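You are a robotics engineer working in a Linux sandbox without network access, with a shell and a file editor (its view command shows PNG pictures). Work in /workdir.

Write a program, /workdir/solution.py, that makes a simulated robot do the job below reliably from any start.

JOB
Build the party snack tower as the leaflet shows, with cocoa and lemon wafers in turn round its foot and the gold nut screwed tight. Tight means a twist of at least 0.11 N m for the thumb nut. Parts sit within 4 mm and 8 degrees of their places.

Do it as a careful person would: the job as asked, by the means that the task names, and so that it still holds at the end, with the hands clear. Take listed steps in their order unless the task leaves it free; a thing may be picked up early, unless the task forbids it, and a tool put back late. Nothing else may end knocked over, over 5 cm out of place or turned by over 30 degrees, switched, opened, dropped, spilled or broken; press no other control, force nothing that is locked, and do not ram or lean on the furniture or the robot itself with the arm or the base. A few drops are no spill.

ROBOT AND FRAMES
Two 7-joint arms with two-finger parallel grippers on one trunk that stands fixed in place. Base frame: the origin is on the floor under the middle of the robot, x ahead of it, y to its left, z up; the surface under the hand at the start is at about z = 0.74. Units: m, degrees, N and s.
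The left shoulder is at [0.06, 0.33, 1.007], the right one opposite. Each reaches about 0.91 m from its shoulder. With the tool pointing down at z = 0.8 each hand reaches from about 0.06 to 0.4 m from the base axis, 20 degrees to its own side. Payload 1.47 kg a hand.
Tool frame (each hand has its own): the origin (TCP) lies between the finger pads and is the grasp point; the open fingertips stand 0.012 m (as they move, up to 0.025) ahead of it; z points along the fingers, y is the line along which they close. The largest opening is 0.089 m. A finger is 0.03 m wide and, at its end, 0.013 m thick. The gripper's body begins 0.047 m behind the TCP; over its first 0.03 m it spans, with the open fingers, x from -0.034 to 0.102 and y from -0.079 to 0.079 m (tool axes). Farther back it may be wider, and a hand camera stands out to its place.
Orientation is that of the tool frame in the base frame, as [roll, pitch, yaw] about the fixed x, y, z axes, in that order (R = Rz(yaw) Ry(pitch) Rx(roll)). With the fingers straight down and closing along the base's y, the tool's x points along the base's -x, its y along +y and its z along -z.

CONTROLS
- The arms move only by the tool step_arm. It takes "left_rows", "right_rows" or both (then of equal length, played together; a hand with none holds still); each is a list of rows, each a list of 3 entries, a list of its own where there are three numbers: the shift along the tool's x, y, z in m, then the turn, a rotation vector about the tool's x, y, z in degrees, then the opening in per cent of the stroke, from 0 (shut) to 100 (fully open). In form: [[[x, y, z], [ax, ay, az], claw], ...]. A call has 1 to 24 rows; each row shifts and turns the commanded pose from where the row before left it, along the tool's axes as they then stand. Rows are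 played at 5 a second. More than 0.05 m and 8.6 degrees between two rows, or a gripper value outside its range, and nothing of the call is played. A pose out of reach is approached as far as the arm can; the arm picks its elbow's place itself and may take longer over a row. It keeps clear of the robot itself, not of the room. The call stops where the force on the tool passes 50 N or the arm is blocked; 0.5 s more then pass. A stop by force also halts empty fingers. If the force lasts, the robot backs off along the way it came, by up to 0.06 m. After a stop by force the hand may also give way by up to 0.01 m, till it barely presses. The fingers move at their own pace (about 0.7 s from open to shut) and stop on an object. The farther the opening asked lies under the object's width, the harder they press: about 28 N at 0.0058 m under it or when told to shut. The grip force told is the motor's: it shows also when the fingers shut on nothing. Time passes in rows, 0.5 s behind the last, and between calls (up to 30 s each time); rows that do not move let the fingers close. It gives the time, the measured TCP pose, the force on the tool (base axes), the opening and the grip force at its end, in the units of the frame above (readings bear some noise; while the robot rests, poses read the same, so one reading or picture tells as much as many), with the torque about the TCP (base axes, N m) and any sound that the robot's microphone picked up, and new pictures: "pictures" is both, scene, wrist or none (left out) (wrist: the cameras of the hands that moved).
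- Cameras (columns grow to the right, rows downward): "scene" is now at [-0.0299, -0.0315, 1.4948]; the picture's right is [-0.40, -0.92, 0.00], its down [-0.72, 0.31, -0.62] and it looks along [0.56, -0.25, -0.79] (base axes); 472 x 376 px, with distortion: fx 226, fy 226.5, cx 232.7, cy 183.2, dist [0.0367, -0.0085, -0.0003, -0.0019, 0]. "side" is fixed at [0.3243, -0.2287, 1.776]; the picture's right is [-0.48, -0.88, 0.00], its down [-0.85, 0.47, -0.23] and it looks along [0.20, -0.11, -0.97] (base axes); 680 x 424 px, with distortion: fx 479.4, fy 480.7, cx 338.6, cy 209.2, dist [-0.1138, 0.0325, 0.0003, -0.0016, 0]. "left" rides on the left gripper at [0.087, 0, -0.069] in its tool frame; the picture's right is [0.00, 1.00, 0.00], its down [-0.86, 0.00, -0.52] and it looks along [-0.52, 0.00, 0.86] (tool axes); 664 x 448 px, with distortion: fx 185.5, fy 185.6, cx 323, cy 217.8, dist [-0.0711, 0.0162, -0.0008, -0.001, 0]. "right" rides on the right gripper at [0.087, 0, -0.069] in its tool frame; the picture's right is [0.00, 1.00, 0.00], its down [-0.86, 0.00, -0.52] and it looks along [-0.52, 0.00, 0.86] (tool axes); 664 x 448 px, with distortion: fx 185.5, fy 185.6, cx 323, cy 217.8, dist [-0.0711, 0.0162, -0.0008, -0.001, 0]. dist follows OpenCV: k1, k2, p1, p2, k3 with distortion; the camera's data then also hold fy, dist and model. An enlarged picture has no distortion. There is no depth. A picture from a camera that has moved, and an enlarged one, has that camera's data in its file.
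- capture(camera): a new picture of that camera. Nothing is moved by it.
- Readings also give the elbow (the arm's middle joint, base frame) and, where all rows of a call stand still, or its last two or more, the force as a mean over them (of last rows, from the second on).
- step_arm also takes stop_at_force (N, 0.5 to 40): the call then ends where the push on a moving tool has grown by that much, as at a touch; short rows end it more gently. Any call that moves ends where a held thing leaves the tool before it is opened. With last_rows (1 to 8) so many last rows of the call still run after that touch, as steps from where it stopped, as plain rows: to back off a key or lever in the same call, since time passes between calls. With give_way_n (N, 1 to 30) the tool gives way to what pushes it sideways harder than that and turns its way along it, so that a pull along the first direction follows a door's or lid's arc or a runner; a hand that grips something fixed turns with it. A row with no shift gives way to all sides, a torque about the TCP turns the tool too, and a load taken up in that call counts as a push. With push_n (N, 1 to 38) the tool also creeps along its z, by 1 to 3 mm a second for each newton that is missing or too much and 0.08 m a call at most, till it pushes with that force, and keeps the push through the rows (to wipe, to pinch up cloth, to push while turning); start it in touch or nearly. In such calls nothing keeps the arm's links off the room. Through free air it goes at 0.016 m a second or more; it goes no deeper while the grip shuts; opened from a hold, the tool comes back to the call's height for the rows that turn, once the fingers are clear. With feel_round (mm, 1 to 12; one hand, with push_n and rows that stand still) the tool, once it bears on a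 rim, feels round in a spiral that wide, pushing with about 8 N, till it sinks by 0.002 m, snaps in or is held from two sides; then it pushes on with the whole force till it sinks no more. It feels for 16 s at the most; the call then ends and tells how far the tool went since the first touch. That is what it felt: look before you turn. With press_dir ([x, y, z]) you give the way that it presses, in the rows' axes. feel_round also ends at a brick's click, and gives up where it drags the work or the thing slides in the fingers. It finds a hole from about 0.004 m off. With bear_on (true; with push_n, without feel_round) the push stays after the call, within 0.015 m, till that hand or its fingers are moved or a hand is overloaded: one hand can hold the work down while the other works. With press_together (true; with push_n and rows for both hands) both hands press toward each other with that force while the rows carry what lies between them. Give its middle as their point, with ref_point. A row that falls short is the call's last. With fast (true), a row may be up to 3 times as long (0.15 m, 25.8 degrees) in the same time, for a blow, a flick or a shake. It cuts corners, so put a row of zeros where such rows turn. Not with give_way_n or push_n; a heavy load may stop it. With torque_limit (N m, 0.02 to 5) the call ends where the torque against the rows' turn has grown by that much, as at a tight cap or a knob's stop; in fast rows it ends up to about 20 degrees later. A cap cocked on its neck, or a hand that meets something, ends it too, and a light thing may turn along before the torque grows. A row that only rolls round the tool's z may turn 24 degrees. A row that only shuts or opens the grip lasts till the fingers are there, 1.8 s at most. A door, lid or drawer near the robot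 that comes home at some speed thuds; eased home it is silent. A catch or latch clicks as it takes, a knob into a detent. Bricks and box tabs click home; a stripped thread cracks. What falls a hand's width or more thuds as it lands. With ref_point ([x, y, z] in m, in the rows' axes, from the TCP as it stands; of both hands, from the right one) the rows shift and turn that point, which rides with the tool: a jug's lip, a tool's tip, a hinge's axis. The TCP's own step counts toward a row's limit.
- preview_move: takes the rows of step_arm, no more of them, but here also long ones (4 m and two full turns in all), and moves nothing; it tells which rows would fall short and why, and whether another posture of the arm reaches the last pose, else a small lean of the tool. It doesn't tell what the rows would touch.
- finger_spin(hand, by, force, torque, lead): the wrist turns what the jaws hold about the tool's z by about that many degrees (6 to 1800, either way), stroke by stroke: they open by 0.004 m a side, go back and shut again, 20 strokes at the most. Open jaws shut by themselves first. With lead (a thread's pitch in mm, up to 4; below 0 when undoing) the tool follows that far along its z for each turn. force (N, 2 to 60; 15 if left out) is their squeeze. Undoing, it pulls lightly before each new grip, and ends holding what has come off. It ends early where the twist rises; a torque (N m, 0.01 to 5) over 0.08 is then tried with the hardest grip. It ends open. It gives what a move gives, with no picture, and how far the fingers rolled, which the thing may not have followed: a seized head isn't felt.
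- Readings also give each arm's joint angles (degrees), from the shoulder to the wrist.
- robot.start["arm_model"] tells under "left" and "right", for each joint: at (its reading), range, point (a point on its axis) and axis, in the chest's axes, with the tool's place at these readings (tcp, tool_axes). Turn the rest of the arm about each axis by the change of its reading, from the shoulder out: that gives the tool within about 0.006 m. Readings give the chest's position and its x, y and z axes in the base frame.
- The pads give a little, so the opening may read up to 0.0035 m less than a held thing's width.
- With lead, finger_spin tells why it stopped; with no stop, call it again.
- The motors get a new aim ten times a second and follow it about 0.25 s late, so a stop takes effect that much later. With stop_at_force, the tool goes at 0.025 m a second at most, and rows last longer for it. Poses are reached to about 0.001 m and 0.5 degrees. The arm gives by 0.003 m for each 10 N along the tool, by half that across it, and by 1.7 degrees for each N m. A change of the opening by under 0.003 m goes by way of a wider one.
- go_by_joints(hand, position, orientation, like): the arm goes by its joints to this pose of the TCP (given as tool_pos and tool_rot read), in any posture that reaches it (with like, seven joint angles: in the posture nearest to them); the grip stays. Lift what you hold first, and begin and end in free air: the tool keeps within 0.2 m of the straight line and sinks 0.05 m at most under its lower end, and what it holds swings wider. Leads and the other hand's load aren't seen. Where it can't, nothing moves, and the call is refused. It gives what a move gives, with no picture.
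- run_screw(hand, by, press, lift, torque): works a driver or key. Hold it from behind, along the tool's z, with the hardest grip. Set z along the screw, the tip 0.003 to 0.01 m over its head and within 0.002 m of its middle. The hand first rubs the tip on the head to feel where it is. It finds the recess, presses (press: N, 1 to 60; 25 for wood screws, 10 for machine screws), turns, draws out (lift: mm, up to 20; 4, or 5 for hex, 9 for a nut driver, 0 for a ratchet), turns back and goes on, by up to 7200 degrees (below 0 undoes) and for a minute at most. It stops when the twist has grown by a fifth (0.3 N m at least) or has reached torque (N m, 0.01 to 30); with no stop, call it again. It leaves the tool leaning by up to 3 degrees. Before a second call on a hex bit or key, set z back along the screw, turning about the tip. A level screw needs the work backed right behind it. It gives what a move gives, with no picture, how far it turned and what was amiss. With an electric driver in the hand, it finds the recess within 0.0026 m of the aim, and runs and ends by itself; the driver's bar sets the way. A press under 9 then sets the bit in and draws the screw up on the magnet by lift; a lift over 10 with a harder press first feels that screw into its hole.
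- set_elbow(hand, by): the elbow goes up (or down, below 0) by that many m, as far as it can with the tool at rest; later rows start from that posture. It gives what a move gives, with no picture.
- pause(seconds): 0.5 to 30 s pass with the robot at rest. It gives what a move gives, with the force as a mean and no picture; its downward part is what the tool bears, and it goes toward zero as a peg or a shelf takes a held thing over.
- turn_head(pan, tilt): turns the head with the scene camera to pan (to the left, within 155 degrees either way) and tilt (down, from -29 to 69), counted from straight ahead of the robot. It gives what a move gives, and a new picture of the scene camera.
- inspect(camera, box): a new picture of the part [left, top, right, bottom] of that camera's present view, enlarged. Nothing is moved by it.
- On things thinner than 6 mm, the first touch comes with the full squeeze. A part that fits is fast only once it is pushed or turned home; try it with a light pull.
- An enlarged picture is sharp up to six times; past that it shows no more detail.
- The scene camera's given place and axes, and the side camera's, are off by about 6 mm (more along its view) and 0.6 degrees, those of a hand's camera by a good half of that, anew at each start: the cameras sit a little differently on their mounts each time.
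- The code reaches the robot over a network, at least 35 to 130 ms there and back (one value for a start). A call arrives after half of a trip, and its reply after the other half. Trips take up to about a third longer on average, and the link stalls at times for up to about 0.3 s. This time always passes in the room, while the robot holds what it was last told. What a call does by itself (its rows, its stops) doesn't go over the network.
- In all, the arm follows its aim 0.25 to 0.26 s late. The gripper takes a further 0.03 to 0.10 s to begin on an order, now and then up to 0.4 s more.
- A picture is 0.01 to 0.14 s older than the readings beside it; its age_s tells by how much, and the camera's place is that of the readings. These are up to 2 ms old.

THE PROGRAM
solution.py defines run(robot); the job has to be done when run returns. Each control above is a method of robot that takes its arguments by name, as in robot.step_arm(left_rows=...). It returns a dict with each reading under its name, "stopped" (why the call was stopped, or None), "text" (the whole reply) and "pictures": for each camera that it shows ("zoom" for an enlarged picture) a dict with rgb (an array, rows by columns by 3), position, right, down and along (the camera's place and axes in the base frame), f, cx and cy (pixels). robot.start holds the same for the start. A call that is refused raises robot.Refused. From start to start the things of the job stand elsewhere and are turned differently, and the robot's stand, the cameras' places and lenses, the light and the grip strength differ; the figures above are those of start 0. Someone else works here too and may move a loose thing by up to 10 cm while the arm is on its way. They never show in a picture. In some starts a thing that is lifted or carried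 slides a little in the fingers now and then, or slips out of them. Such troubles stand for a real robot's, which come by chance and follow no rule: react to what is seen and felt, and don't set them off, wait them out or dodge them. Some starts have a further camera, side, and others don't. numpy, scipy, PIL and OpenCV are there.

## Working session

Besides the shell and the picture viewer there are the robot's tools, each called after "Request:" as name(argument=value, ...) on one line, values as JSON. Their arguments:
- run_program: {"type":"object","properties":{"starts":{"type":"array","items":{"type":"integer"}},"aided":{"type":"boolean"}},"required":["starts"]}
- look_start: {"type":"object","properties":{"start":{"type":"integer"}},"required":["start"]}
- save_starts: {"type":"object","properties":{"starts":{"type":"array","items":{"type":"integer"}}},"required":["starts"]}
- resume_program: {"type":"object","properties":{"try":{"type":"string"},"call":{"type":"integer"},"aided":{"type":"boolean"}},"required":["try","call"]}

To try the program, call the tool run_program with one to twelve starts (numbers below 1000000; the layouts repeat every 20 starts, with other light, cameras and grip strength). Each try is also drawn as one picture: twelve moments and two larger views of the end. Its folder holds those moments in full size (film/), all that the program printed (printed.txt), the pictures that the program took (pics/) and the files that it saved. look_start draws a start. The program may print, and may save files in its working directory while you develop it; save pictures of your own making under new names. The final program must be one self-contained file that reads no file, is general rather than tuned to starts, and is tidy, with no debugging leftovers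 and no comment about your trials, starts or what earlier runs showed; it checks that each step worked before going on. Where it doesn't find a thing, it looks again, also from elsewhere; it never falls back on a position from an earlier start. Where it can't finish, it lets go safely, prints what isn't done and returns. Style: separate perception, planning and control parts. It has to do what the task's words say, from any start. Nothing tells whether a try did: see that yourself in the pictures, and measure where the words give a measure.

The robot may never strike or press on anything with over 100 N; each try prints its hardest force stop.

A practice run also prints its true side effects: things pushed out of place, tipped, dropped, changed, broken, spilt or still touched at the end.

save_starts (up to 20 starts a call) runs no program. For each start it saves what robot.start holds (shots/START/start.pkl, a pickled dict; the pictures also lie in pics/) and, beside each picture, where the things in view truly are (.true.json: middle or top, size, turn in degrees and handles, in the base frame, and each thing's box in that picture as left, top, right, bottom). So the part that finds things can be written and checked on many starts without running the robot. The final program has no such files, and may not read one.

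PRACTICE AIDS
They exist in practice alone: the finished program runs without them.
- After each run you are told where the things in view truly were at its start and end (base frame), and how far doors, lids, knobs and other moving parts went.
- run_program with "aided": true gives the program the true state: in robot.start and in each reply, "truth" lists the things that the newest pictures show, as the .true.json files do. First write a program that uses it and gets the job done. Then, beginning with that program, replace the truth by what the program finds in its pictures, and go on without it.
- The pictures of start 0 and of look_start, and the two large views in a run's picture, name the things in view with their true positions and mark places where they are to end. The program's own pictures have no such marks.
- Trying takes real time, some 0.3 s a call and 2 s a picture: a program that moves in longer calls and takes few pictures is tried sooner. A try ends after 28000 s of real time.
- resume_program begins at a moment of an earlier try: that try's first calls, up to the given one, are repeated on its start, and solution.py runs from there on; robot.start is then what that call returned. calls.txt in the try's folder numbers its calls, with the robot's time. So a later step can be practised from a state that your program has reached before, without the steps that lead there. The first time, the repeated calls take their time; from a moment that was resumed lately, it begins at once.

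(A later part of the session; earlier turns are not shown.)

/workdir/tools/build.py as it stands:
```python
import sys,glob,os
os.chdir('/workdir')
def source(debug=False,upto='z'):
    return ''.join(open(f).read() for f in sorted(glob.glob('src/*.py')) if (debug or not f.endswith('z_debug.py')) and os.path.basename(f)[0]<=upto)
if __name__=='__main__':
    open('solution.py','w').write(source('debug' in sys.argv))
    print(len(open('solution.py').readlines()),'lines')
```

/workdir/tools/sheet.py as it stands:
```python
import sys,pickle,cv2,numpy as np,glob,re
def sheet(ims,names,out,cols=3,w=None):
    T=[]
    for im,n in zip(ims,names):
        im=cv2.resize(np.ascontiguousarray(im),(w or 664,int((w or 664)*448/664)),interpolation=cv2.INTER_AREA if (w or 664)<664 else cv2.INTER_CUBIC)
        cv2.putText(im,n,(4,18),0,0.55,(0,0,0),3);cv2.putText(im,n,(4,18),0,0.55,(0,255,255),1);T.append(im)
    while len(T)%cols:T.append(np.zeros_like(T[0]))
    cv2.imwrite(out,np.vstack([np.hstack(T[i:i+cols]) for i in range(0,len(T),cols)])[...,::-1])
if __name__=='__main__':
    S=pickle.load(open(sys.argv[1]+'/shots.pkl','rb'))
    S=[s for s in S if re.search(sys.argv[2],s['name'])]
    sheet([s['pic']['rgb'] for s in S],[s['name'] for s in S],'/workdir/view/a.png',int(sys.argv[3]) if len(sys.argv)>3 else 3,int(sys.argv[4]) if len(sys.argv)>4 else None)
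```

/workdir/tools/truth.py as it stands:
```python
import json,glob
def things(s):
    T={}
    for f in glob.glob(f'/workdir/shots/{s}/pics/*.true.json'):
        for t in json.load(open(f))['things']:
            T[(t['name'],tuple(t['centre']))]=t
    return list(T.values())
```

```bash
cd /workdir && ls -la . src tools dev runs | head -120
```

```text
.:
total 60
drwxr-xr-x 10 agent agent  4096 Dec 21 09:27 .
drwxr-xr-x 22 root  root   4096 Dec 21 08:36 ..
drwxr-xr-x  2 agent agent  4096 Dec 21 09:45 dev
drwxr-xr-x  2 agent agent  4096 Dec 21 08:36 pics
drwxr-xr-x 25 agent agent  4096 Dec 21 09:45 runs
drwxr-xr-x 22 agent agent  4096 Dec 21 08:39 shots
-rw-r--r--  1 agent agent 12607 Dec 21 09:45 solution.py
drwxr-xr-x  2 agent agent  4096 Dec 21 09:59 src
drwxr-xr-x  3 agent agent  4096 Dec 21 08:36 start0
drwxr-xr-x  2 agent agent  4096 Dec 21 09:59 tools
drwxr-xr-x  2 agent agent  4096 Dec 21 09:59 view

dev:
total 48
drwxr-xr-x  2 agent agent 4096 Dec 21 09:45 .
drwxr-xr-x 10 agent agent 4096 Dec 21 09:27 ..
-rw-r--r--  1 agent agent 3251 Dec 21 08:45 base0.py
-rw-r--r--  1 agent agent 3511 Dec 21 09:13 ctl0.py
-rw-r--r--  1 agent agent 2961 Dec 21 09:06 kin.py
-rw-r--r--  1 agent agent 2352 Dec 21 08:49 kin0.py
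-rw-r--r--  1 agent agent 3359 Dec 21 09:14 t1.py
-rw-r--r--  1 agent agent 1993 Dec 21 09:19 t2.py
-rw-r--r--  1 agent agent 2048 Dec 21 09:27 t3.py
-rw-r--r--  1 agent agent 3093 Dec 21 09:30 t4.py
-rw-r--r--  1 agent agent 2212 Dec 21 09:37 t5.py
-rw-r--r--  1 agent agent 3220 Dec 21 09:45 t6.py

runs:
total 100
drwxr-xr-x 25 agent agent 4096 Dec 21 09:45 .
drwxr-xr-x 10 agent agent 4096 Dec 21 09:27 ..
drwxr-xr-x  4 agent agent 4096 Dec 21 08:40 002_start0
drwxr-xr-x  4 agent agent 4096 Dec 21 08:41 003_start0
drwxr-xr-x  4 agent agent 4096 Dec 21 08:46 004_start0
drwxr-xr-x  4 agent agent 4096 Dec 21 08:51 005_start0
drwxr-xr-x  4 agent agent 4096 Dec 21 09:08 006_start0
drwxr-xr-x  4 agent agent 4096 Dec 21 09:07 006_start1
drwxr-xr-x  4 agent agent 4096 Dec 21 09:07 006_start10
drwxr-xr-x  4 agent agent 4096 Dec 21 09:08 006_start13
drwxr-xr-x  4 agent agent 4096 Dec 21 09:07 006_start2
drwxr-xr-x  4 agent agent 4096 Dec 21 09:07 006_start3
drwxr-xr-x  4 agent agent 4096 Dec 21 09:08 006_start4
drwxr-xr-x  4 agent agent 4096 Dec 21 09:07 006_start5
drwxr-xr-x  4 agent agent 4096 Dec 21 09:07 006_start6
drwxr-xr-x  4 agent agent 4096 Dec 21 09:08 006_start7
drwxr-xr-x  4 agent agent 4096 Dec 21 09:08 006_start8
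drwxr-xr-x  4 agent agent 4096 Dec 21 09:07 006_start9
drwxr-xr-x  4 agent agent 4096 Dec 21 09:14 007_start0
drwxr-xr-x  4 agent agent 4096 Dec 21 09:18 008_start0
drwxr-xr-x  4 agent agent 4096 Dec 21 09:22 009_start0
drwxr-xr-x  4 agent agent 4096 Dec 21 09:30 010_start0
drwxr-xr-x  4 agent agent 4096 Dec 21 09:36 011_start0
drwxr-xr-x  4 agent agent 4096 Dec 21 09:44 012_start0
drwxr-xr-x  4 agent agent 4096 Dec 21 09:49 013_start0

src:
total 40
drwxr-xr-x  2 agent agent  4096 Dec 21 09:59 .
drwxr-xr-x 10 agent agent  4096 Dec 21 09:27 ..
-rw-r--r--  1 agent agent  3001 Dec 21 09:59 a_geometry.py
-rw-r--r--  1 agent agent 11257 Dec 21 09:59 b_shapes.py
-rw-r--r--  1 agent agent 15411 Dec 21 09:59 c_perception.py

tools:
total 56
drwxr-xr-x  2 agent agent 4096 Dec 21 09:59 .
drwxr-xr-x 10 agent agent 4096 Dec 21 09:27 ..
-rw-r--r--  1 agent agent  368 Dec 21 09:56 build.py
-rw-r--r--  1 agent agent 2285 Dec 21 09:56 colstat.py
-rw-r--r--  1 agent agent 6068 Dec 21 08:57 meas.py
-rw-r--r--  1 agent agent 5839 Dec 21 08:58 meas2.py
-rw-r--r--  1 agent agent 1803 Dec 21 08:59 meas3.py
-rw-r--r--  1 agent agent  751 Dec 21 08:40 montage.py
-rw-r--r--  1 agent agent 1179 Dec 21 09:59 off.py
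-rw-r--r--  1 agent agent  843 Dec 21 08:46 sheet.py
-rw-r--r--  1 agent agent 1618 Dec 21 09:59 t_det.py
-rw-r--r--  1 agent agent  228 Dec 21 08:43 truth.py
```

```bash
cd /workdir && cat src/a_geometry.py src/b_shapes.py
```

```text
"""Builds the party snack tower with a two-armed robot.

The file has five parts: geometry and part models, perception, planning, control and the job itself.
Poses are 4 x 4 matrices in the robot's base frame; lengths are in metres and angles in degrees.
"""
import functools
import itertools

import cv2
import numpy as np
from scipy.optimize import least_squares
from scipy.spatial.transform import Rotation
from scipy.stats import qmc

# ======================================================================================================
# Geometry
# ======================================================================================================

X, Y, Z = np.eye(3)


def unit(vectors):
    return vectors / np.maximum(np.linalg.norm(vectors, axis=-1, keepdims=True), 1e-12)


def shift(x=0.0, y=0.0, z=0.0):
    pose = np.eye(4)
    pose[:3, 3] = x, y, z
    return pose


def turn(axis, degrees=1.0):
    pose = np.eye(4)
    pose[:3, :3] = Rotation.from_rotvec(np.radians(degrees) * np.asarray(axis, float)).as_matrix()
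    return pose


def inverse(pose):
    return np.linalg.inv(pose)


def carry(pose, points):
    """Maps points by one pose or by a stack of poses."""
    return points @ np.swapaxes(pose[..., :3, :3], -1, -2) + pose[..., None, :3, 3]


def twists(steps):
    """Poses for rows of [shift, rotation vector in radians]."""
    steps = np.atleast_2d(steps)
    poses = np.tile(np.eye(4), (len(steps), 1, 1))
    poses[:, :3, :3] = Rotation.from_rotvec(steps[:, 3:]).as_matrix()
    poses[:, :3, 3] = steps[:, :3]
    return poses


def rotation_between(first, second):
    """Rotation vector in degrees, in the first pose's axes, that turns it into the second."""
    return np.degrees(Rotation.from_matrix(first[:3, :3].T @ second[:3, :3]).as_rotvec())


def distance(first, second):
    return float(np.linalg.norm(first[:3, 3] - second[:3, 3]))


def blend(first, second, share):
    pose = first @ turn(rotation_between(first, second), share)
    pose[:3, 3] = first[:3, 3] + share * (second[:3, 3] - first[:3, 3])
    return pose


def heading(pose):
    return np.degrees(np.arctan2(pose[1, 0], pose[0, 0]))


def tilt(pose):
    return np.degrees(np.arccos(np.clip(pose[..., 2, 2], -1, 1)))


def upright(pose):
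    return shift(*pose[:3, 3]) @ turn(Z, heading(pose))


def pointing_down(yaw=0.0, pitch=0.0):
    """Tool orientation with the fingers down; at yaw 0 the hand camera is on the robot's side."""
    return turn(Z, yaw) @ turn(Y, 180 + pitch)


def polygon(radius, corners=36, centre=(0.0, 0.0), phase=0.0):
    angles = np.radians(phase) + np.arange(corners) * 2 * np.pi / corners
    return np.asarray(centre) + radius * np.c_[np.cos(angles), np.sin(angles)]


def hexagon(across_flats):
    return polygon(across_flats / np.sqrt(3), 6)


def rectangle(length, width, centre=(0.0, 0.0), angle=0.0):
    corners = np.array([[1, -1], [1, 1], [-1, 1], [-1, -1]]) * [length / 2, width / 2] + centre
    return corners @ turn(Z, angle)[:2, :2].T




# ======================================================================================================
# Models of the parts and of the hand
# ======================================================================================================

def along_loop(corners, spacing):
    """Evenly spread points on a closed outline, and the outline's direction at each."""
    sides = np.roll(corners, -1, 0) - corners
    counts = np.maximum(1, np.round(np.linalg.norm(sides, axis=1) / spacing)).astype(int)
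    index = np.repeat(np.arange(len(corners)), counts)
    share = np.concatenate([(np.arange(count) + 0.5) / count for count in counts])
    return corners[index] + share[:, None] * sides[index], unit(sides)[index]


class Solid:
    """A convex block between a lower and an upper outline. A hollow one is cut out of the others."""

    def __init__(self, outline, bottom, top, upper=None, hollow=False, pose=np.eye(4), drawn=True):
        upper = outline if upper is None else upper
        self.lower = carry(pose, np.c_[outline, np.full(len(outline), bottom)])
        self.upper = carry(pose, np.c_[upper, np.full(len(outline), top)])
        self.corners = np.r_[self.lower, self.upper]
        self.sign, self.drawn = -1 if hollow else 1, drawn
        self.walls = unit(np.cross(np.roll(self.lower, -1, 0) - self.lower, self.upper - self.lower))
        self.normals = np.r_[self.walls, [-pose[:3, 2], pose[:3, 2]]]
        self.offsets = (self.normals * np.r_[self.lower, self.lower[:1], self.upper[:1]]).sum(1)

    def edges(self, spacing=0.004):
        """Rows of point, direction and two wall normals; an edge with normals shows only as an outline."""
        rows = []
        for loop in (self.lower, self.upper):
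            if len(loop) > 12:
                points, directions = loop, unit(np.roll(loop, -1, 0) - np.roll(loop, 1, 0))
            else:
                points, directions = along_loop(loop, spacing)
            rows.append(np.c_[points, directions, np.zeros((len(points), 6))])
        rise = self.upper - self.lower
        count = int(np.linalg.norm(rise[0]) / (1.25 * spacing))
        smooth = np.c_[self.walls, np.roll(self.walls, 1, 0)] * (len(rise) > 6)
        rows += [np.c_[self.lower + (k + 0.5) / count * rise, unit(rise), smooth] for k in range(count)]
        return np.vstack(rows)

    def skin(self, spacing):
        """Points that cover the surface."""
        def shares(first, second):
            return np.linspace(0, 1, 2 + int(np.linalg.norm(second - first, axis=-1).max() / spacing))
        loops = [self.lower + share * (self.upper - self.lower) for share in shares(self.lower, self.upper)]
        for cap in (self.lower, self.upper):
            loops += [cap + share * (cap.mean(0) - cap) for share in shares(cap, cap.mean(0))[1:-1]]
        return np.vstack([np.r_[loop, along_loop(loop, spacing)[0]] for loop in loops])


class Shape:
    """What a kind of thing looks like, how it can lie on the table and under which turns it stays the same."""

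    def __init__(self, name, solids, colours=None, symmetry=1, rests=(), outline=None):
        self.name, self.solids, self.colours, self.symmetry = name, solids, colours, symmetry
        self.normals = np.vstack([solid.normals for solid in solids]).astype(np.float32)
        self.offsets = np.concatenate([solid.offsets for solid in solids]).astype(np.float32)
        self.firsts = np.cumsum([0] + [len(solid.offsets) for solid in solids[:-1]])
        self.signs = np.array([solid.sign for solid in solids])
        self.corners = np.vstack([solid.corners for solid in solids])
        self.middle = (self.corners.min(0) + self.corners.max(0)) / 2
        self.radius = np.linalg.norm(self.corners - self.middle, axis=1).max()
        self.height = self.corners[:, 2].max()
        edges = np.vstack([solid.edges() for solid in solids if solid.drawn] + ([] if outline is None else [outline]))
        self.edges = edges[np.unique(edges[:, :3].round(5), axis=0, return_index=True)[1]]
        self.rests = [np.eye(4)] + [self.laid_down(turn(axis, angle)) for axis, angle in rests]

    def laid_down(self, rotation):
        middle = carry(rotation, self.middle[None])[0]
        return shift(-middle[0], -middle[1], -carry(rotation, self.corners)[:, 2].min()) @ rotation

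    def contains(self, points, slack=0.0):
        outside = np.maximum.reduceat(points.astype(np.float32) @ self.normals.T - self.offsets, self.firsts, 1)
        return (outside < slack * self.signs) @ self.signs > 0

    def thickness(self, eye, points):
        """How much of the shape lies between the eye and each of the points."""
        rays = (points - eye).astype(np.float32)
        slopes = rays @ self.normals.T
        crossings = (self.offsets - self.normals @ eye.astype(np.float32)) / np.where(slopes == 0, 1e-12, slopes)
        enter = np.maximum.reduceat(np.where(slopes < 0, crossings, 0), self.firsts, 1).clip(0, 1)
        leave = np.minimum.reduceat(np.where(slopes >= 0, crossings, 1), self.firsts, 1).clip(0, 1)
        return np.maximum(leave - enter, 0) @ self.signs * np.linalg.norm(rays, axis=1)

    def core(self):
        """Points spread through the inside."""
        points = np.random.default_rng(0).uniform(self.corners.min(0), self.corners.max(0), (4000, 3))
        return points[self.contains(points)][:120]

    def spins(self, most=24):
        count = min(self.symmetry, most)
        return np.array([turn(Z, 360 * k / count) for k in range(count)])


def recess(outline, mouth, floor, top, chamfer):
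    return [Solid(outline, floor, top - chamfer, hollow=True), Solid(outline, top - chamfer, top, mouth, hollow=True)]


def ring_of_six(radius, height):
    return [turn(Z, 90 + 60 * k) @ shift(radius, 0, height) for k in range(6)]


POCKETS = [pocket @ turn(Z, 90) for pocket in ring_of_six(0.0537, 0.012)]
HOLES = ring_of_six(0.0418, 0.005)
ROUND = 360
GOLD = {"yellow": 1, "gold": 1}


def base_shape():
    solids = [Solid(polygon(0.085, 48), 0, 0.012), Solid(polygon(0.0725, 48), 0.012, 0.034)]
    solids += recess(hexagon(0.0246), hexagon(0.0286), 0.012, 0.034, 0.002)
    for angle in range(90, 450, 60):
        pocket, mouth = (rectangle(0.0215 + extra, 0.0414 + extra, (0.0537, 0), angle) for extra in (0, 0.004))
        solids += recess(pocket, mouth, 0.012, 0.034, 0.002)
    return Shape("base", solids, {"white": 0.7, "pink": 1}, 6)


def tier_shape():
    solids = [Solid(polygon(0.0636, 48), 0, 0.005), Solid(polygon(0.0577, 48), 0.005, 0.0175),
              Solid(polygon(0.016, 24), 0.0175, 0.0255), Solid(hexagon(0.0168), 0, 0.0255, hollow=True)]
    for hole in HOLES:
        solids += recess(polygon(0.0105, 16, hole[:2, 3]), polygon(0.0123, 16, hole[:2, 3]), 0.005, 0.0175, 0.0018)
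    return Shape("upper tier", solids, {"white": 1}, 6)


def star_shape():
    points = polygon(0.0238, 5, (0, 0.062), 90)
    notches = polygon(0.0119, 5, (0, 0.062), 126)
    standing = turn(X, 90)
    solids = [Solid(np.array([(0, 0.062), notches[k - 1], points[k], notches[k]]), -0.004, 0.004, pose=standing,
                    drawn=False) for k in range(5)]
    outline = Solid(np.stack([points, notches], 1).reshape(-1, 2), -0.004, 0.004, pose=standing).edges(0.003)
    return Shape("star", solids + [Solid(polygon(0.004, 16), 0, 0.05)], {"red": 1}, 2, [(X, 90)], outline)


def collar_shape(name, inner, height):
    solids = [Solid(polygon(inner + 0.002, 72), 0, height), Solid(polygon(inner, 72), 0, height, hollow=True)]
    return Shape(name, solids, GOLD, ROUND)


def wafer_shape(name, colours):
    return Shape(name, [Solid(rectangle(0.04, 0.02), 0, 0.092)], colours, 2, [(X, 90), (Y, 90)])


BASE, TIER, STAR = base_shape(), tier_shape(), star_shape()
POST = Shape("post", [Solid(hexagon(0.024), 0, 0.1355), Solid(hexagon(0.0159), 0.1355, 0.1585),
                      Solid(polygon(0.0039, 16), 0.1585, 0.173)], {"wood": 1, "brown": 1, "white": 1}, 6, [(X, 90)])
COCOA = wafer_shape("cocoa wafer", {"cocoa": 1, "brown": 0.5, "white": 0.4})
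LEMON = wafer_shape("lemon wafer", {"yellow": 1, "gold": 0.5, "white": 0.4})
LARGE_COLLAR, SMALL_COLLAR = collar_shape("large collar", 0.0741, 0.034), collar_shape("small collar", 0.0591, 0.03)
ROLL = Shape("mint roll", [Solid(polygon(0.01, 24), 0, 0.07)], {"blue": 1, "white": 0.7}, ROUND, [(X, 90)])
NUT = Shape("nut", [Solid(polygon(0.011, 24), 0, 0.015), Solid(polygon(0.0149, 24), 0.015, 0.035),
                    *recess(polygon(0.0043, 16), polygon(0.0055, 16), 0, 0.035, 0.0012)],
            GOLD, ROUND, [(X, 90), (X, 180)])
HOLDER = Shape("holder", [Solid(rectangle(0.11, 0.048), 0, 0.024)], {"brown": 1, "cocoa": 0.7}, 2)
POST_IN_HOLDER, STAR_IN_HOLDER = shift(-0.03, 0, 0.0045), shift(0.035, 0, 0.0045)


def fingertip(opening):
    """How far the fingertips stand ahead of the tool's origin."""
    return np.sqrt(0.055 ** 2 - (opening / 2 - 0.009) ** 2) - 0.0299


def block(x, y, z, upper_y=None):
    """A box given by its spans; its span in y may be another at the upper end."""
    def outline(span):
        return rectangle(x[1] - x[0], abs(span[1] - span[0]), (np.mean(x), np.mean(span)))
    return Solid(outline(y), *z, outline(upper_y or y))


@functools.lru_cache(None)
def hand_model(millimetres):
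    """For an opening: the shape that hides things from the hand camera, and points that cover the whole hand."""
    half, tip = millimetres / 2000, fingertip(millimetres / 1000)
    fingers, limbs = [], []
    for side in (1, -1):
        def span(inner, outer):
            return side * (half + inner), side * (half + outer)
        fingers += [block((-0.015, 0.015), span(0, 0.007), (tip - 0.04, tip)),
                    block((-0.009, 0.009), span(0.007, 0.013), (tip - 0.04, tip - 0.007)),
                    block((-0.009, 0.009), span(0, 0.031), (tip - 0.06, tip - 0.04), span(0, 0.014))]
        limbs += [block((-0.013, 0.013), (side * 0.008, side * 0.03), (-0.066, tip - 0.042), span(0, 0.016)),
                  block((-0.009, 0.009), span(0, 0.031), (tip - 0.068, tip - 0.06)),
                  block((-0.007, 0.007), (side * 0.05, side * 0.087), (-0.09, -0.045), (side * 0.061, side * 0.075))]
    palm = Solid(rectangle(0.068, 0.1), -0.08, -0.045, rectangle(0.042, 0.092))
    fittings = [block((-0.056, -0.033), (-0.016, 0.016), (-0.126, -0.08)),
                block((0.075, 0.111), (-0.015, 0.015), (-0.104, -0.063)),
                block((0.037, 0.085), (-0.005, 0.005), (-0.135, -0.095)),
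                block((-0.0375, 0.0375), (-0.05, 0.05), (-0.15, -0.08))]
    wrist = Solid(polygon(0.058, 12), -0.3, -0.15)
    skin = [solid.skin(0.006) for solid in fingers] + [solid.skin(0.012) for solid in limbs + [palm] + fittings]
    return Shape("hand", fingers + limbs + [palm]), np.vstack(skin + [wrist.skin(0.03)]).astype(np.float32)


class Part:
    """One thing on the table, in the hand or on the tower."""

    def __init__(self, shape, pose):
        self.shape, self.pose = shape, pose

    @property
    def middle(self):
        return carry(self.pose, self.shape.middle[None])[0]

    def thickness(self, eye, points):
        back = inverse(self.pose)
        return self.shape.thickness(carry(back, eye[None])[0], carry(back, points))
```

```bash
cd /workdir && cat src/c_perception.py tools/off.py tools/t_det.py
```

```text
# ======================================================================================================
# Perception
# ======================================================================================================

# Colours as log(red / green), log(blue / green) and log(green), each less that of the table's wood.
PALETTE = {
    "wood": [(-0.06, 0.06, 0.22), (0, 0, 0), (0.02, -0.02, -0.25), (0.04, -0.06, -0.5), (0.02, -0.15, -0.05)],
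    "white": [(-0.23, 0.32, 0.55), (-0.22, 0.31, 0.1), (-0.21, 0.3, -0.3), (-0.14, 0.22, 0.3)],
    "pink": [(0.42, 0.49, -0.48), (0.25, 0.42, -0.26), (0.42, 0.45, -1.2)],
    "red": [(1.0, 0.24, -1.05), (0.65, 0.15, -0.7), (0.9, 0.2, -1.6)],
    "brown": [(0.06, 0.08, -0.43), (0.12, 0, -0.7)],
    "cocoa": [(0.04, 0.23, -0.46), (0.18, 0.02, -0.95), (0.08, 0.2, -0.9), (0.2, 0.08, -1.3)],
    "yellow": [(-0.05, -0.6, 0.27), (-0.03, -0.55, -0.1), (-0.1, -0.35, 0.55), (-0.02, -1.0, 0.1)],
    "gold": [(0.14, -0.55, -0.4), (0.2, -1.04, -0.45), (0.2, -0.7, -0.9)],
    "blue": [(-0.38, 0.64, -0.82), (-0.28, 0.5, -0.45), (-0.38, 0.64, -1.4), (-0.5, 0.62, -0.2)],
    "black": [(-0.2, 0.3, -1.0), (-0.2, 0.3, -1.6)],
}
ON_TABLE = np.array([0.008, 0.008, 0, 0, 0, 0.2])
DRAWS = qmc.Sobol(6, seed=0).random(1024) * 2 - 1


class Camera:
    """How a hand camera really sits on its mount, and the colour in which it shows the table."""

    def __init__(self):
        self.correction, self.calibrated, self.wood = np.eye(4), False, None


class View:
    """One picture of a hand camera."""

    def __init__(self, picture, camera, hand):
        self.camera, self.hand = camera, hand
        self.mount = shift(*picture["position"])
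        self.mount[:3, :3] = Rotation.from_matrix(np.c_[picture["right"], picture["down"], picture["along"]]).as_matrix()
        self.focal, self.centre = picture["f"], np.array([picture["cx"], picture["cy"]]) - 0.5
        self.size = np.array(picture["rgb"].shape[1::-1])
        logs = np.log(cv2.GaussianBlur(picture["rgb"].astype(np.float32), (0, 0), 0.7) + 8)
        self.colours = cv2.transform(logs, np.array([[1, -1, 0], [0, -1, 1], [0, 1, 0]], np.float32))
        if camera.wood is None:
            sample = self.colours[::4, ::4].reshape(-1, 3)
            camera.wood = np.median(sample[np.abs(sample[:, 0] - sample[:, 1] - 0.7) < 0.3], 0)

    @property
    def pose(self):
        return self.mount @ self.camera.correction

    def labels(self):
        """For each pixel, the number of the nearest colour of the palette."""
        weights = np.array([3, 2, 0.7], np.float32)
        shades = np.vstack(list(PALETTE.values())).astype(np.float32) * weights
        numbers = np.repeat(np.arange(len(PALETTE)), [len(entry) for entry in PALETTE.values()]).astype(np.uint8)
        pixels = ((self.colours - self.camera.wood) * weights).reshape(-1, 3)
        return numbers[(2 * pixels @ shades.T - (shades ** 2).sum(1)).argmax(1)].reshape(self.colours.shape[:2])

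    def tint(self, colours):
        return np.array([colours.get(name, 0) for name in PALETTE], np.float32)[self.labels]

    def project(self, points):
        pose = self.pose
        local = (points - pose[:3, 3]) @ pose[:3, :3]
        return self.focal * local[:, :2] / np.maximum(local[:, 2:], 1e-3) + self.centre

    def shows(self, points, blockers):
        """Which of the points lie in the picture and behind neither the hand nor one of the blockers."""
        pixels, eye = self.project(points), self.pose[:3, 3]
        return unhidden(eye, points, [self.hand] + blockers, ((pixels > 4) & (pixels < self.size - 5)).all(1))

    def flatten(self, image, chart, height):
        """The image as it falls on a level plane over the chart."""
        lens = np.array([[self.focal, 0, self.centre[0]], [0, self.focal, self.centre[1]], [0, 0, 1]])
        plane = np.array([[0, chart.cell, chart.low[0]], [chart.cell, 0, chart.low[1]], [0, 0, height], [0, 0, 1]])
        return cv2.warpPerspective(image, lens @ inverse(self.pose)[:3] @ plane, chart.size[::-1],
                                   flags=cv2.INTER_LINEAR | cv2.WARP_INVERSE_MAP)


def unhidden(eye, points, blockers, wanted):
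    rays, wanted = unit(points - eye), wanted.copy()
    for part in blockers:
        towards = part.middle - eye
        near = np.flatnonzero(wanted & (towards @ towards - (rays @ towards) ** 2 < part.shape.radius ** 2))
        if len(near):
            wanted[near] = part.thickness(eye, points[near]) < 0.0004
    return wanted


def facing_edges(part, eye):
    """Points on the part's edges and outlines as seen from the eye, and their directions."""
    edges = part.shape.edges
    sight = carry(inverse(part.pose), eye[None]) - edges[:, :3]
    edges = edges[(sight * edges[:, 6:9]).sum(1) * (sight * edges[:, 9:]).sum(1) <= 0]
    return carry(part.pose, edges[:, :3]), edges[:, 3:6] @ part.pose[:3, :3].T


class Trace:
    """The edges that a view should show of a part, and the contrast that it does show across each."""
    STEP = 0.5

    def __init__(self, part, view, others):
        points, directions = facing_edges(part, view.pose[:3, 3])
        shown = view.shows(points, [part] + others)
        self.view, self.points = view, points[shown]
        self.pixels = view.project(self.points)
        self.along = unit(view.project(self.points + 1e-4 * directions[shown]) - self.pixels)
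        self.across = self.along[:, ::-1] * [1, -1]
        self.slopes = np.stack([((view.project(self.points + 1e-5 * axis) - self.pixels) * self.across).sum(1)
                                for axis in (X, Y, Z)], 1) / 1e-5

    def jacobian(self, frame):
        """Pixels by which each edge moves for a twist of the part in the given frame."""
        return np.c_[self.slopes @ frame[:3, :3], np.cross(self.points - frame[:3, 3], self.slopes) @ frame[:3, :3]]

    def ridges(self, reach):
        """Offsets across the edges, how clearly an edge shows at each, and the finer place of that edge."""
        offsets = np.arange(-reach - 1.5, reach + 1.6, self.STEP)
        spots = self.pixels[:, None] + offsets[:, None] * self.across[:, None]
        profile = sum(cv2.remap(self.view.colours, (spots + side * self.along[:, None]).astype(np.float32), None,
                                cv2.INTER_LINEAR, borderMode=cv2.BORDER_REPLICATE) for side in (-1.5, 0, 1.5)) / 3
        contrast = np.sqrt((profile[:, 4:] - profile[:, :-4]) ** 2 @ np.array([1, 1, 1], np.float32))
        before, here, after = contrast[:, :-2], contrast[:, 1:-1], contrast[:, 2:]
        clarity = ((here >= before) & (here > after)) * here ** 2 / (here ** 2 + 0.06 ** 2)
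        finer = 0.5 * self.STEP * (before - after) / np.minimum(before - 2 * here + after, -1e-6)
        return offsets[3:-3], clarity.astype(np.float32), finer

    def nearest(self, reach):
        """Offset and clarity of the best edge near each expected one."""
        offsets, clarity, finer = self.ridges(reach)
        rows, best = np.arange(len(clarity)), (clarity * np.exp(-(offsets / reach) ** 2)).argmax(1)
        return offsets[best] + finer[rows, best].clip(-0.5, 0.5), clarity[rows, best]


def traces(parts, views, others):
    found = [Trace(part, view, [other for other in parts + others if other is not part])
             for part in parts for view in views]
    return [trace for trace in found if len(trace.points) >= 4]


def best_draw(found, frame, spread):
    """Of many twists within the spread, the one that lays the most edges on edges of the pictures."""
    draws, total = np.r_[np.zeros((1, 6)), DRAWS] * spread, 0
    for trace in found:
        moves = (trace.jacobian(frame) @ draws.T).astype(np.float32)
        reach = int(np.clip(np.abs(moves).max(), 4, 45))
        offsets, clarity, _ = trace.ridges(reach)
        blur = max(0.7, moves.std() / 5) / Trace.STEP
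        sharp, wide = (cv2.GaussianBlur(clarity, (0, 1), scale * blur) * 2.5 * blur for scale in (1, 3))
        columns = ((moves + reach) / Trace.STEP + 0.5).clip(0, len(offsets) - 1).astype(np.int32)
        total = total + np.take_along_axis(np.minimum(sharp, 1) - np.minimum(wide, 1), columns, 1).sum(0)
    return draws[np.argmax(total)]


def best_step(found, frame, spread, moved, reach):
    """The twist that best closes the gaps to the nearest edges, with outliers weighed down."""
    slopes = np.vstack([trace.jacobian(frame) for trace in found]) * spread
    gaps, clarity = (np.concatenate(column) for column in zip(*[trace.nearest(reach) for trace in found]))
    step, prior = np.zeros(6), 6.0
    for _ in range(8):
        weights = clarity / (1 + ((slopes @ step - gaps) / (0.25 * reach)) ** 2)
        step = np.linalg.solve(slopes.T @ (slopes * weights[:, None]) + prior * np.eye(6),
                               slopes.T @ (weights * gaps) - prior * moved / np.maximum(spread, 1e-9))
    return step * spread


def align(parts, views, others, spread, frame=None):
    """Moves the parts as one, within the spread (m and radians in the frame), until their edges match the views."""
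    frame = shift(*parts[0].middle) if frame is None else frame
    moved = np.zeros(6)
    for share, reach in ((1, 0), (0.35, 0), (0, 3), (0, 2)):
        found = traces(parts, views, others)
        if not found:
            return
        step = best_step(found, frame, spread, moved, reach) if reach else best_draw(found, frame, share * spread)
        moved += step * (spread > 0)
        motion = frame @ twists(step)[0] @ inverse(frame)
        frame = motion @ frame
        for part in parts:
            part.pose = motion @ part.pose


def agreement(part, views, others):
    """How well the views show the part at its pose, from 0 to 1; None if they cannot tell."""
    others = [other for other in others if other is not part]
    found = traces([part], views, others)
    if sum(len(trace.points) for trace in found) < 25:
        return None
    gaps, clarity = (np.concatenate(column) for column in zip(*[trace.nearest(2) for trace in found]))
    core, tints = carry(part.pose, part.shape.core), [[0.5]]
    for trace in found:
        columns, rows = trace.view.project(core[trace.view.shows(core, others)]).round().astype(int).T
        tints.append(np.array([part.shape.colours.get(name, 0) for name in PALETTE])[trace.view.labels[rows, columns]])
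    return float(np.mean(clarity * np.exp(-gaps ** 2)) * min(1, np.concatenate(tints).mean() / 0.5))


def calibrate(camera, base, views, others):
    """Finds how the camera sits on its mount from views of the base, and the base's pose with it."""
    for spread in (np.array([0.012, 0.012, 0.006, 0, 0, 0.1]), np.array([0.002, 0.002, 0.002, 0.01, 0.01, 0.02])):
        matches = []
        for view in views:
            seen = Part(BASE, base.pose)
            align([seen], [view], others, spread)
            for trace in traces([seen], [view], others):
                gaps, clarity = trace.nearest(2)
                matches.append((view, carry(inverse(seen.pose), trace.points), trace.across, clarity,
                                trace.pixels + gaps[:, None] * trace.across))
        start = base.pose

        def misfit(values):
            camera.correction = twists(values[:6])[0]
            base.pose = shift(*values[6:9]) @ start @ turn(Z, np.degrees(values[9]))
            errors = [((view.project(carry(base.pose, points)) - pixels) * across).sum(1) * clarity
                      for view, points, across, clarity, pixels in matches]
            return np.concatenate(errors + [values[:6] / np.repeat([0.01, 0.02], 3)])
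        misfit(least_squares(misfit, np.zeros(10), loss="soft_l1", f_scale=0.3, x_scale=1e-3, max_nfev=30).x)
    camera.calibrated = True


class Chart:
    """A grid over a piece of the table; rows run along x and columns along y."""

    def __init__(self, low, high, cell):
        self.low, self.cell = np.array(low, float), cell
        self.size = tuple(int(count) for count in (np.array(high) - self.low) / cell)

    def index(self, points):
        cells = ((points[..., :2] - self.low.astype(points.dtype)) / self.cell + 0.5).astype(np.int32)
        return cells[..., 0].clip(0, self.size[0] - 1), cells[..., 1].clip(0, self.size[1] - 1)

    def place(self, row, column):
        return self.low + self.cell * np.array([row, column])


def votes(views, chart, colours, heights):
    """For each height, the share of the views that show the colours on the line through each cell."""
    sums = np.zeros((len(heights), *chart.size, 2), np.float32)
    for view in views:
        image = cv2.blur(np.dstack([view.tint(colours), 1 - view.tint({"black": 1})]), (2, 2))
        sums += [view.flatten(image, chart, height) for height in heights]
    return sums[..., 0] / (sums[..., 1] + 0.3)


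def candidates(shape, rest, views, chart, table, count):
    """Poses at which the views show the shape's colours within it, but neither beside nor above it."""
    top = carry(rest, shape.corners)[:, 2].max()
    levels = [0.3 * top, 0.6 * top, 0.92 * top]
    maps = votes(views, chart, shape.colours, table + np.array(levels + [top + 0.025]))
    half = int(shape.radius / chart.cell) + 4
    cells = np.stack(np.mgrid[-half:half + 1, -half:half + 1], -1).reshape(-1, 2) * chart.cell
    period = 360 / shape.symmetry if tilt(rest) % 180 < 1 else 360
    yaws, scores = np.arange(0, period, min(15, 0.6 / shape.radius)), []
    for yaw in yaws:
        score = 0
        for level, shares in zip(levels, maps):
            points = carry(inverse(turn(Z, yaw) @ rest), np.c_[cells, np.full(len(cells), level)])
            inside = shape.contains(points, chart.cell / 3).reshape(2 * half + 1, -1).astype(np.float32)
            around = cv2.dilate(inside, np.ones((7, 7))) - inside
            inside, around = inside / max(inside.sum(), 1), around / max(around.sum(), 1)
            score = score + cv2.filter2D(shares, -1, inside - 0.7 * around)
        scores.append(score - 0.5 * cv2.filter2D(maps[3], -1, inside))
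    best, which = np.max(scores, 0), np.argmax(scores, 0)
    rows, columns = np.nonzero((best == cv2.dilate(best, np.ones((9, 9)))) & (best > 0.25))
    order = np.argsort(-best[rows, columns])[:count]
    return [shift(*chart.place(row, column), table) @ turn(Z, yaws[which[row, column]]) @ rest
            for row, column in zip(rows[order], columns[order])]


def overlap(first, second):
    """Whether two parts would fill the same space."""
    return any(one.shape.contains(carry(inverse(one.pose) @ other.pose, other.shape.core)).mean() > 0.15
               for one, other in ((first, second), (second, first)))


def closest_views(views, point, count=4):
    """The views that have the point in the picture, the nearest first."""
    having = [view for view in views if view.shows(point[None], [])[0]]
    return sorted(having, key=lambda view: np.linalg.norm(view.pose[:3, 3] - point))[:count]


def fit_guesses(shape, poses, views, known, spread=ON_TABLE):
    """Fits the shape from each guessed pose; gives (agreement, part), the best first."""
    fits = []
    for pose in poses:
        part = Part(shape, pose)
        near = closest_views(views, part.middle)
        if not any(overlap(part, other) for other in known):
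            align([part], near, known, spread)
            fits.append((agreement(part, near, known) or 0, part))
    return sorted(fits, key=lambda fit: -fit[0])
import sys,pickle,time;sys.path.insert(0,'/workdir/tools')
from build import source
from truth import things
from sheet import sheet
exec(source(upto='c'))
def tool_of(s):
    h=s['hand'];p=shift(*s['last'][h+'_tool_pos']);p[:3,:3]=Rotation.from_euler('xyz',s['last'][h+'_tool_rot'],degrees=True).as_matrix();return p
def view_of(s,cam):
    v=View(s['pic'],cam,Part(hand_model(round(1000*s['last'][s['hand']+'_opening']))[0],tool_of(s)));v.rgb=s['pic']['rgb'];v.name=s['name'];return v
def load(run,cam,pat=''):
    import re
    return [view_of(s,cam) for s in pickle.load(open(f'/workdir/runs/{run}/shots.pkl','rb')) if re.search(pat,s['name']) and s['hand']!='scene']
def draw(v,parts,k=1.5):
    im=cv2.resize(v.rgb,None,fx=k,fy=k,interpolation=cv2.INTER_CUBIC)
    for t in traces(parts,[v],[]):
        for u in t.pixels:cv2.circle(im,(int((u[0]*k+(k-1)/2)*16),int((u[1]*k+(k-1)/2)*16)),14,(0,255,0),-1,cv2.LINE_AA,4)
    return im
def pp(p):return '(%.1f %.1f %.1f y%.1f t%.1f)'%(*(1000*p[:3,3]),heading(p),tilt(p))
TRUE={'tower base':BASE,'six-sided post':POST,'cocoa wafer':COCOA,'lemon wafer':LEMON,'upper tier':TIER,'mint roll':ROLL,'large gold collar':LARGE_COLLAR}
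exec(open('/workdir/tools/off.py').read())
for n in map(int,sys.argv[1:]):
    cam=Camera();V=load(f'006_start{n}',cam);T=things(n);chart=Chart((0.15,-0.75),(0.95,0.3),0.003)
    t=time.time();f=fit_guesses(BASE,candidates(BASE,np.eye(4),V,chart,0.74,3),V,[],np.array([.01,.01,.006,0,0,.15]));base=f[0][1]
    print(n,'base',[round(a,2) for a,_ in f],'%.1fs'%(time.time()-t),end=' ');t=time.time()
    calibrate(cam,base,closest_views(V,base.middle,6),[]);tb=[x for x in T if 'base' in x['name']][0]
    print(pp(base.pose),tb['centre'],tb['yaw']%60,heading(base.pose)%60//.1/10,'%.1fs'%(time.time()-t),(1000*cam.correction[:3,3]).round(1))
    known=[base];table=base.pose[2,3]
    for sh,c in((TIER,1),(LARGE_COLLAR,1),(SMALL_COLLAR,1),(LEMON,3),(COCOA,3),(ROLL,6),(NUT,1),(HOLDER,1)):
        t=time.time();C=candidates(sh,np.eye(4),V,chart,table,c+3);t1=time.time()-t
        f=fit_guesses(sh,C,V,known);out=[]
        for a,p in f:
            d=[np.hypot(*(p.middle-x['centre'])[:2])*1000 for x in T if TRUE.get(x['name']) is sh]
            ov=any(overlap(p,o) for o in known)
            out.append('%.2f%s'%(a,'o' if ov else '(%.1f)'%min(d) if d and min(d)<6 else '' if d else '[%.2f %.2f]'%tuple(p.middle[:2]) if not out else ''))
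            if not ov and sum(k.shape is sh for k in known)<c:known.append(p)
        print('  %s %s %.1f+%.1fs'%(sh.name.split()[0],' '.join(out),t1,time.time()-t-t1),end=' |')
    print()
    pickle.dump((cam.correction,[(p.shape.name,p.pose) for p in known]),open(f'/workdir/view/det{n}.pkl','wb'))
sheet([draw(v,known) for v in V[4:6]],['',''],'/workdir/view/a.png',2,900)
```

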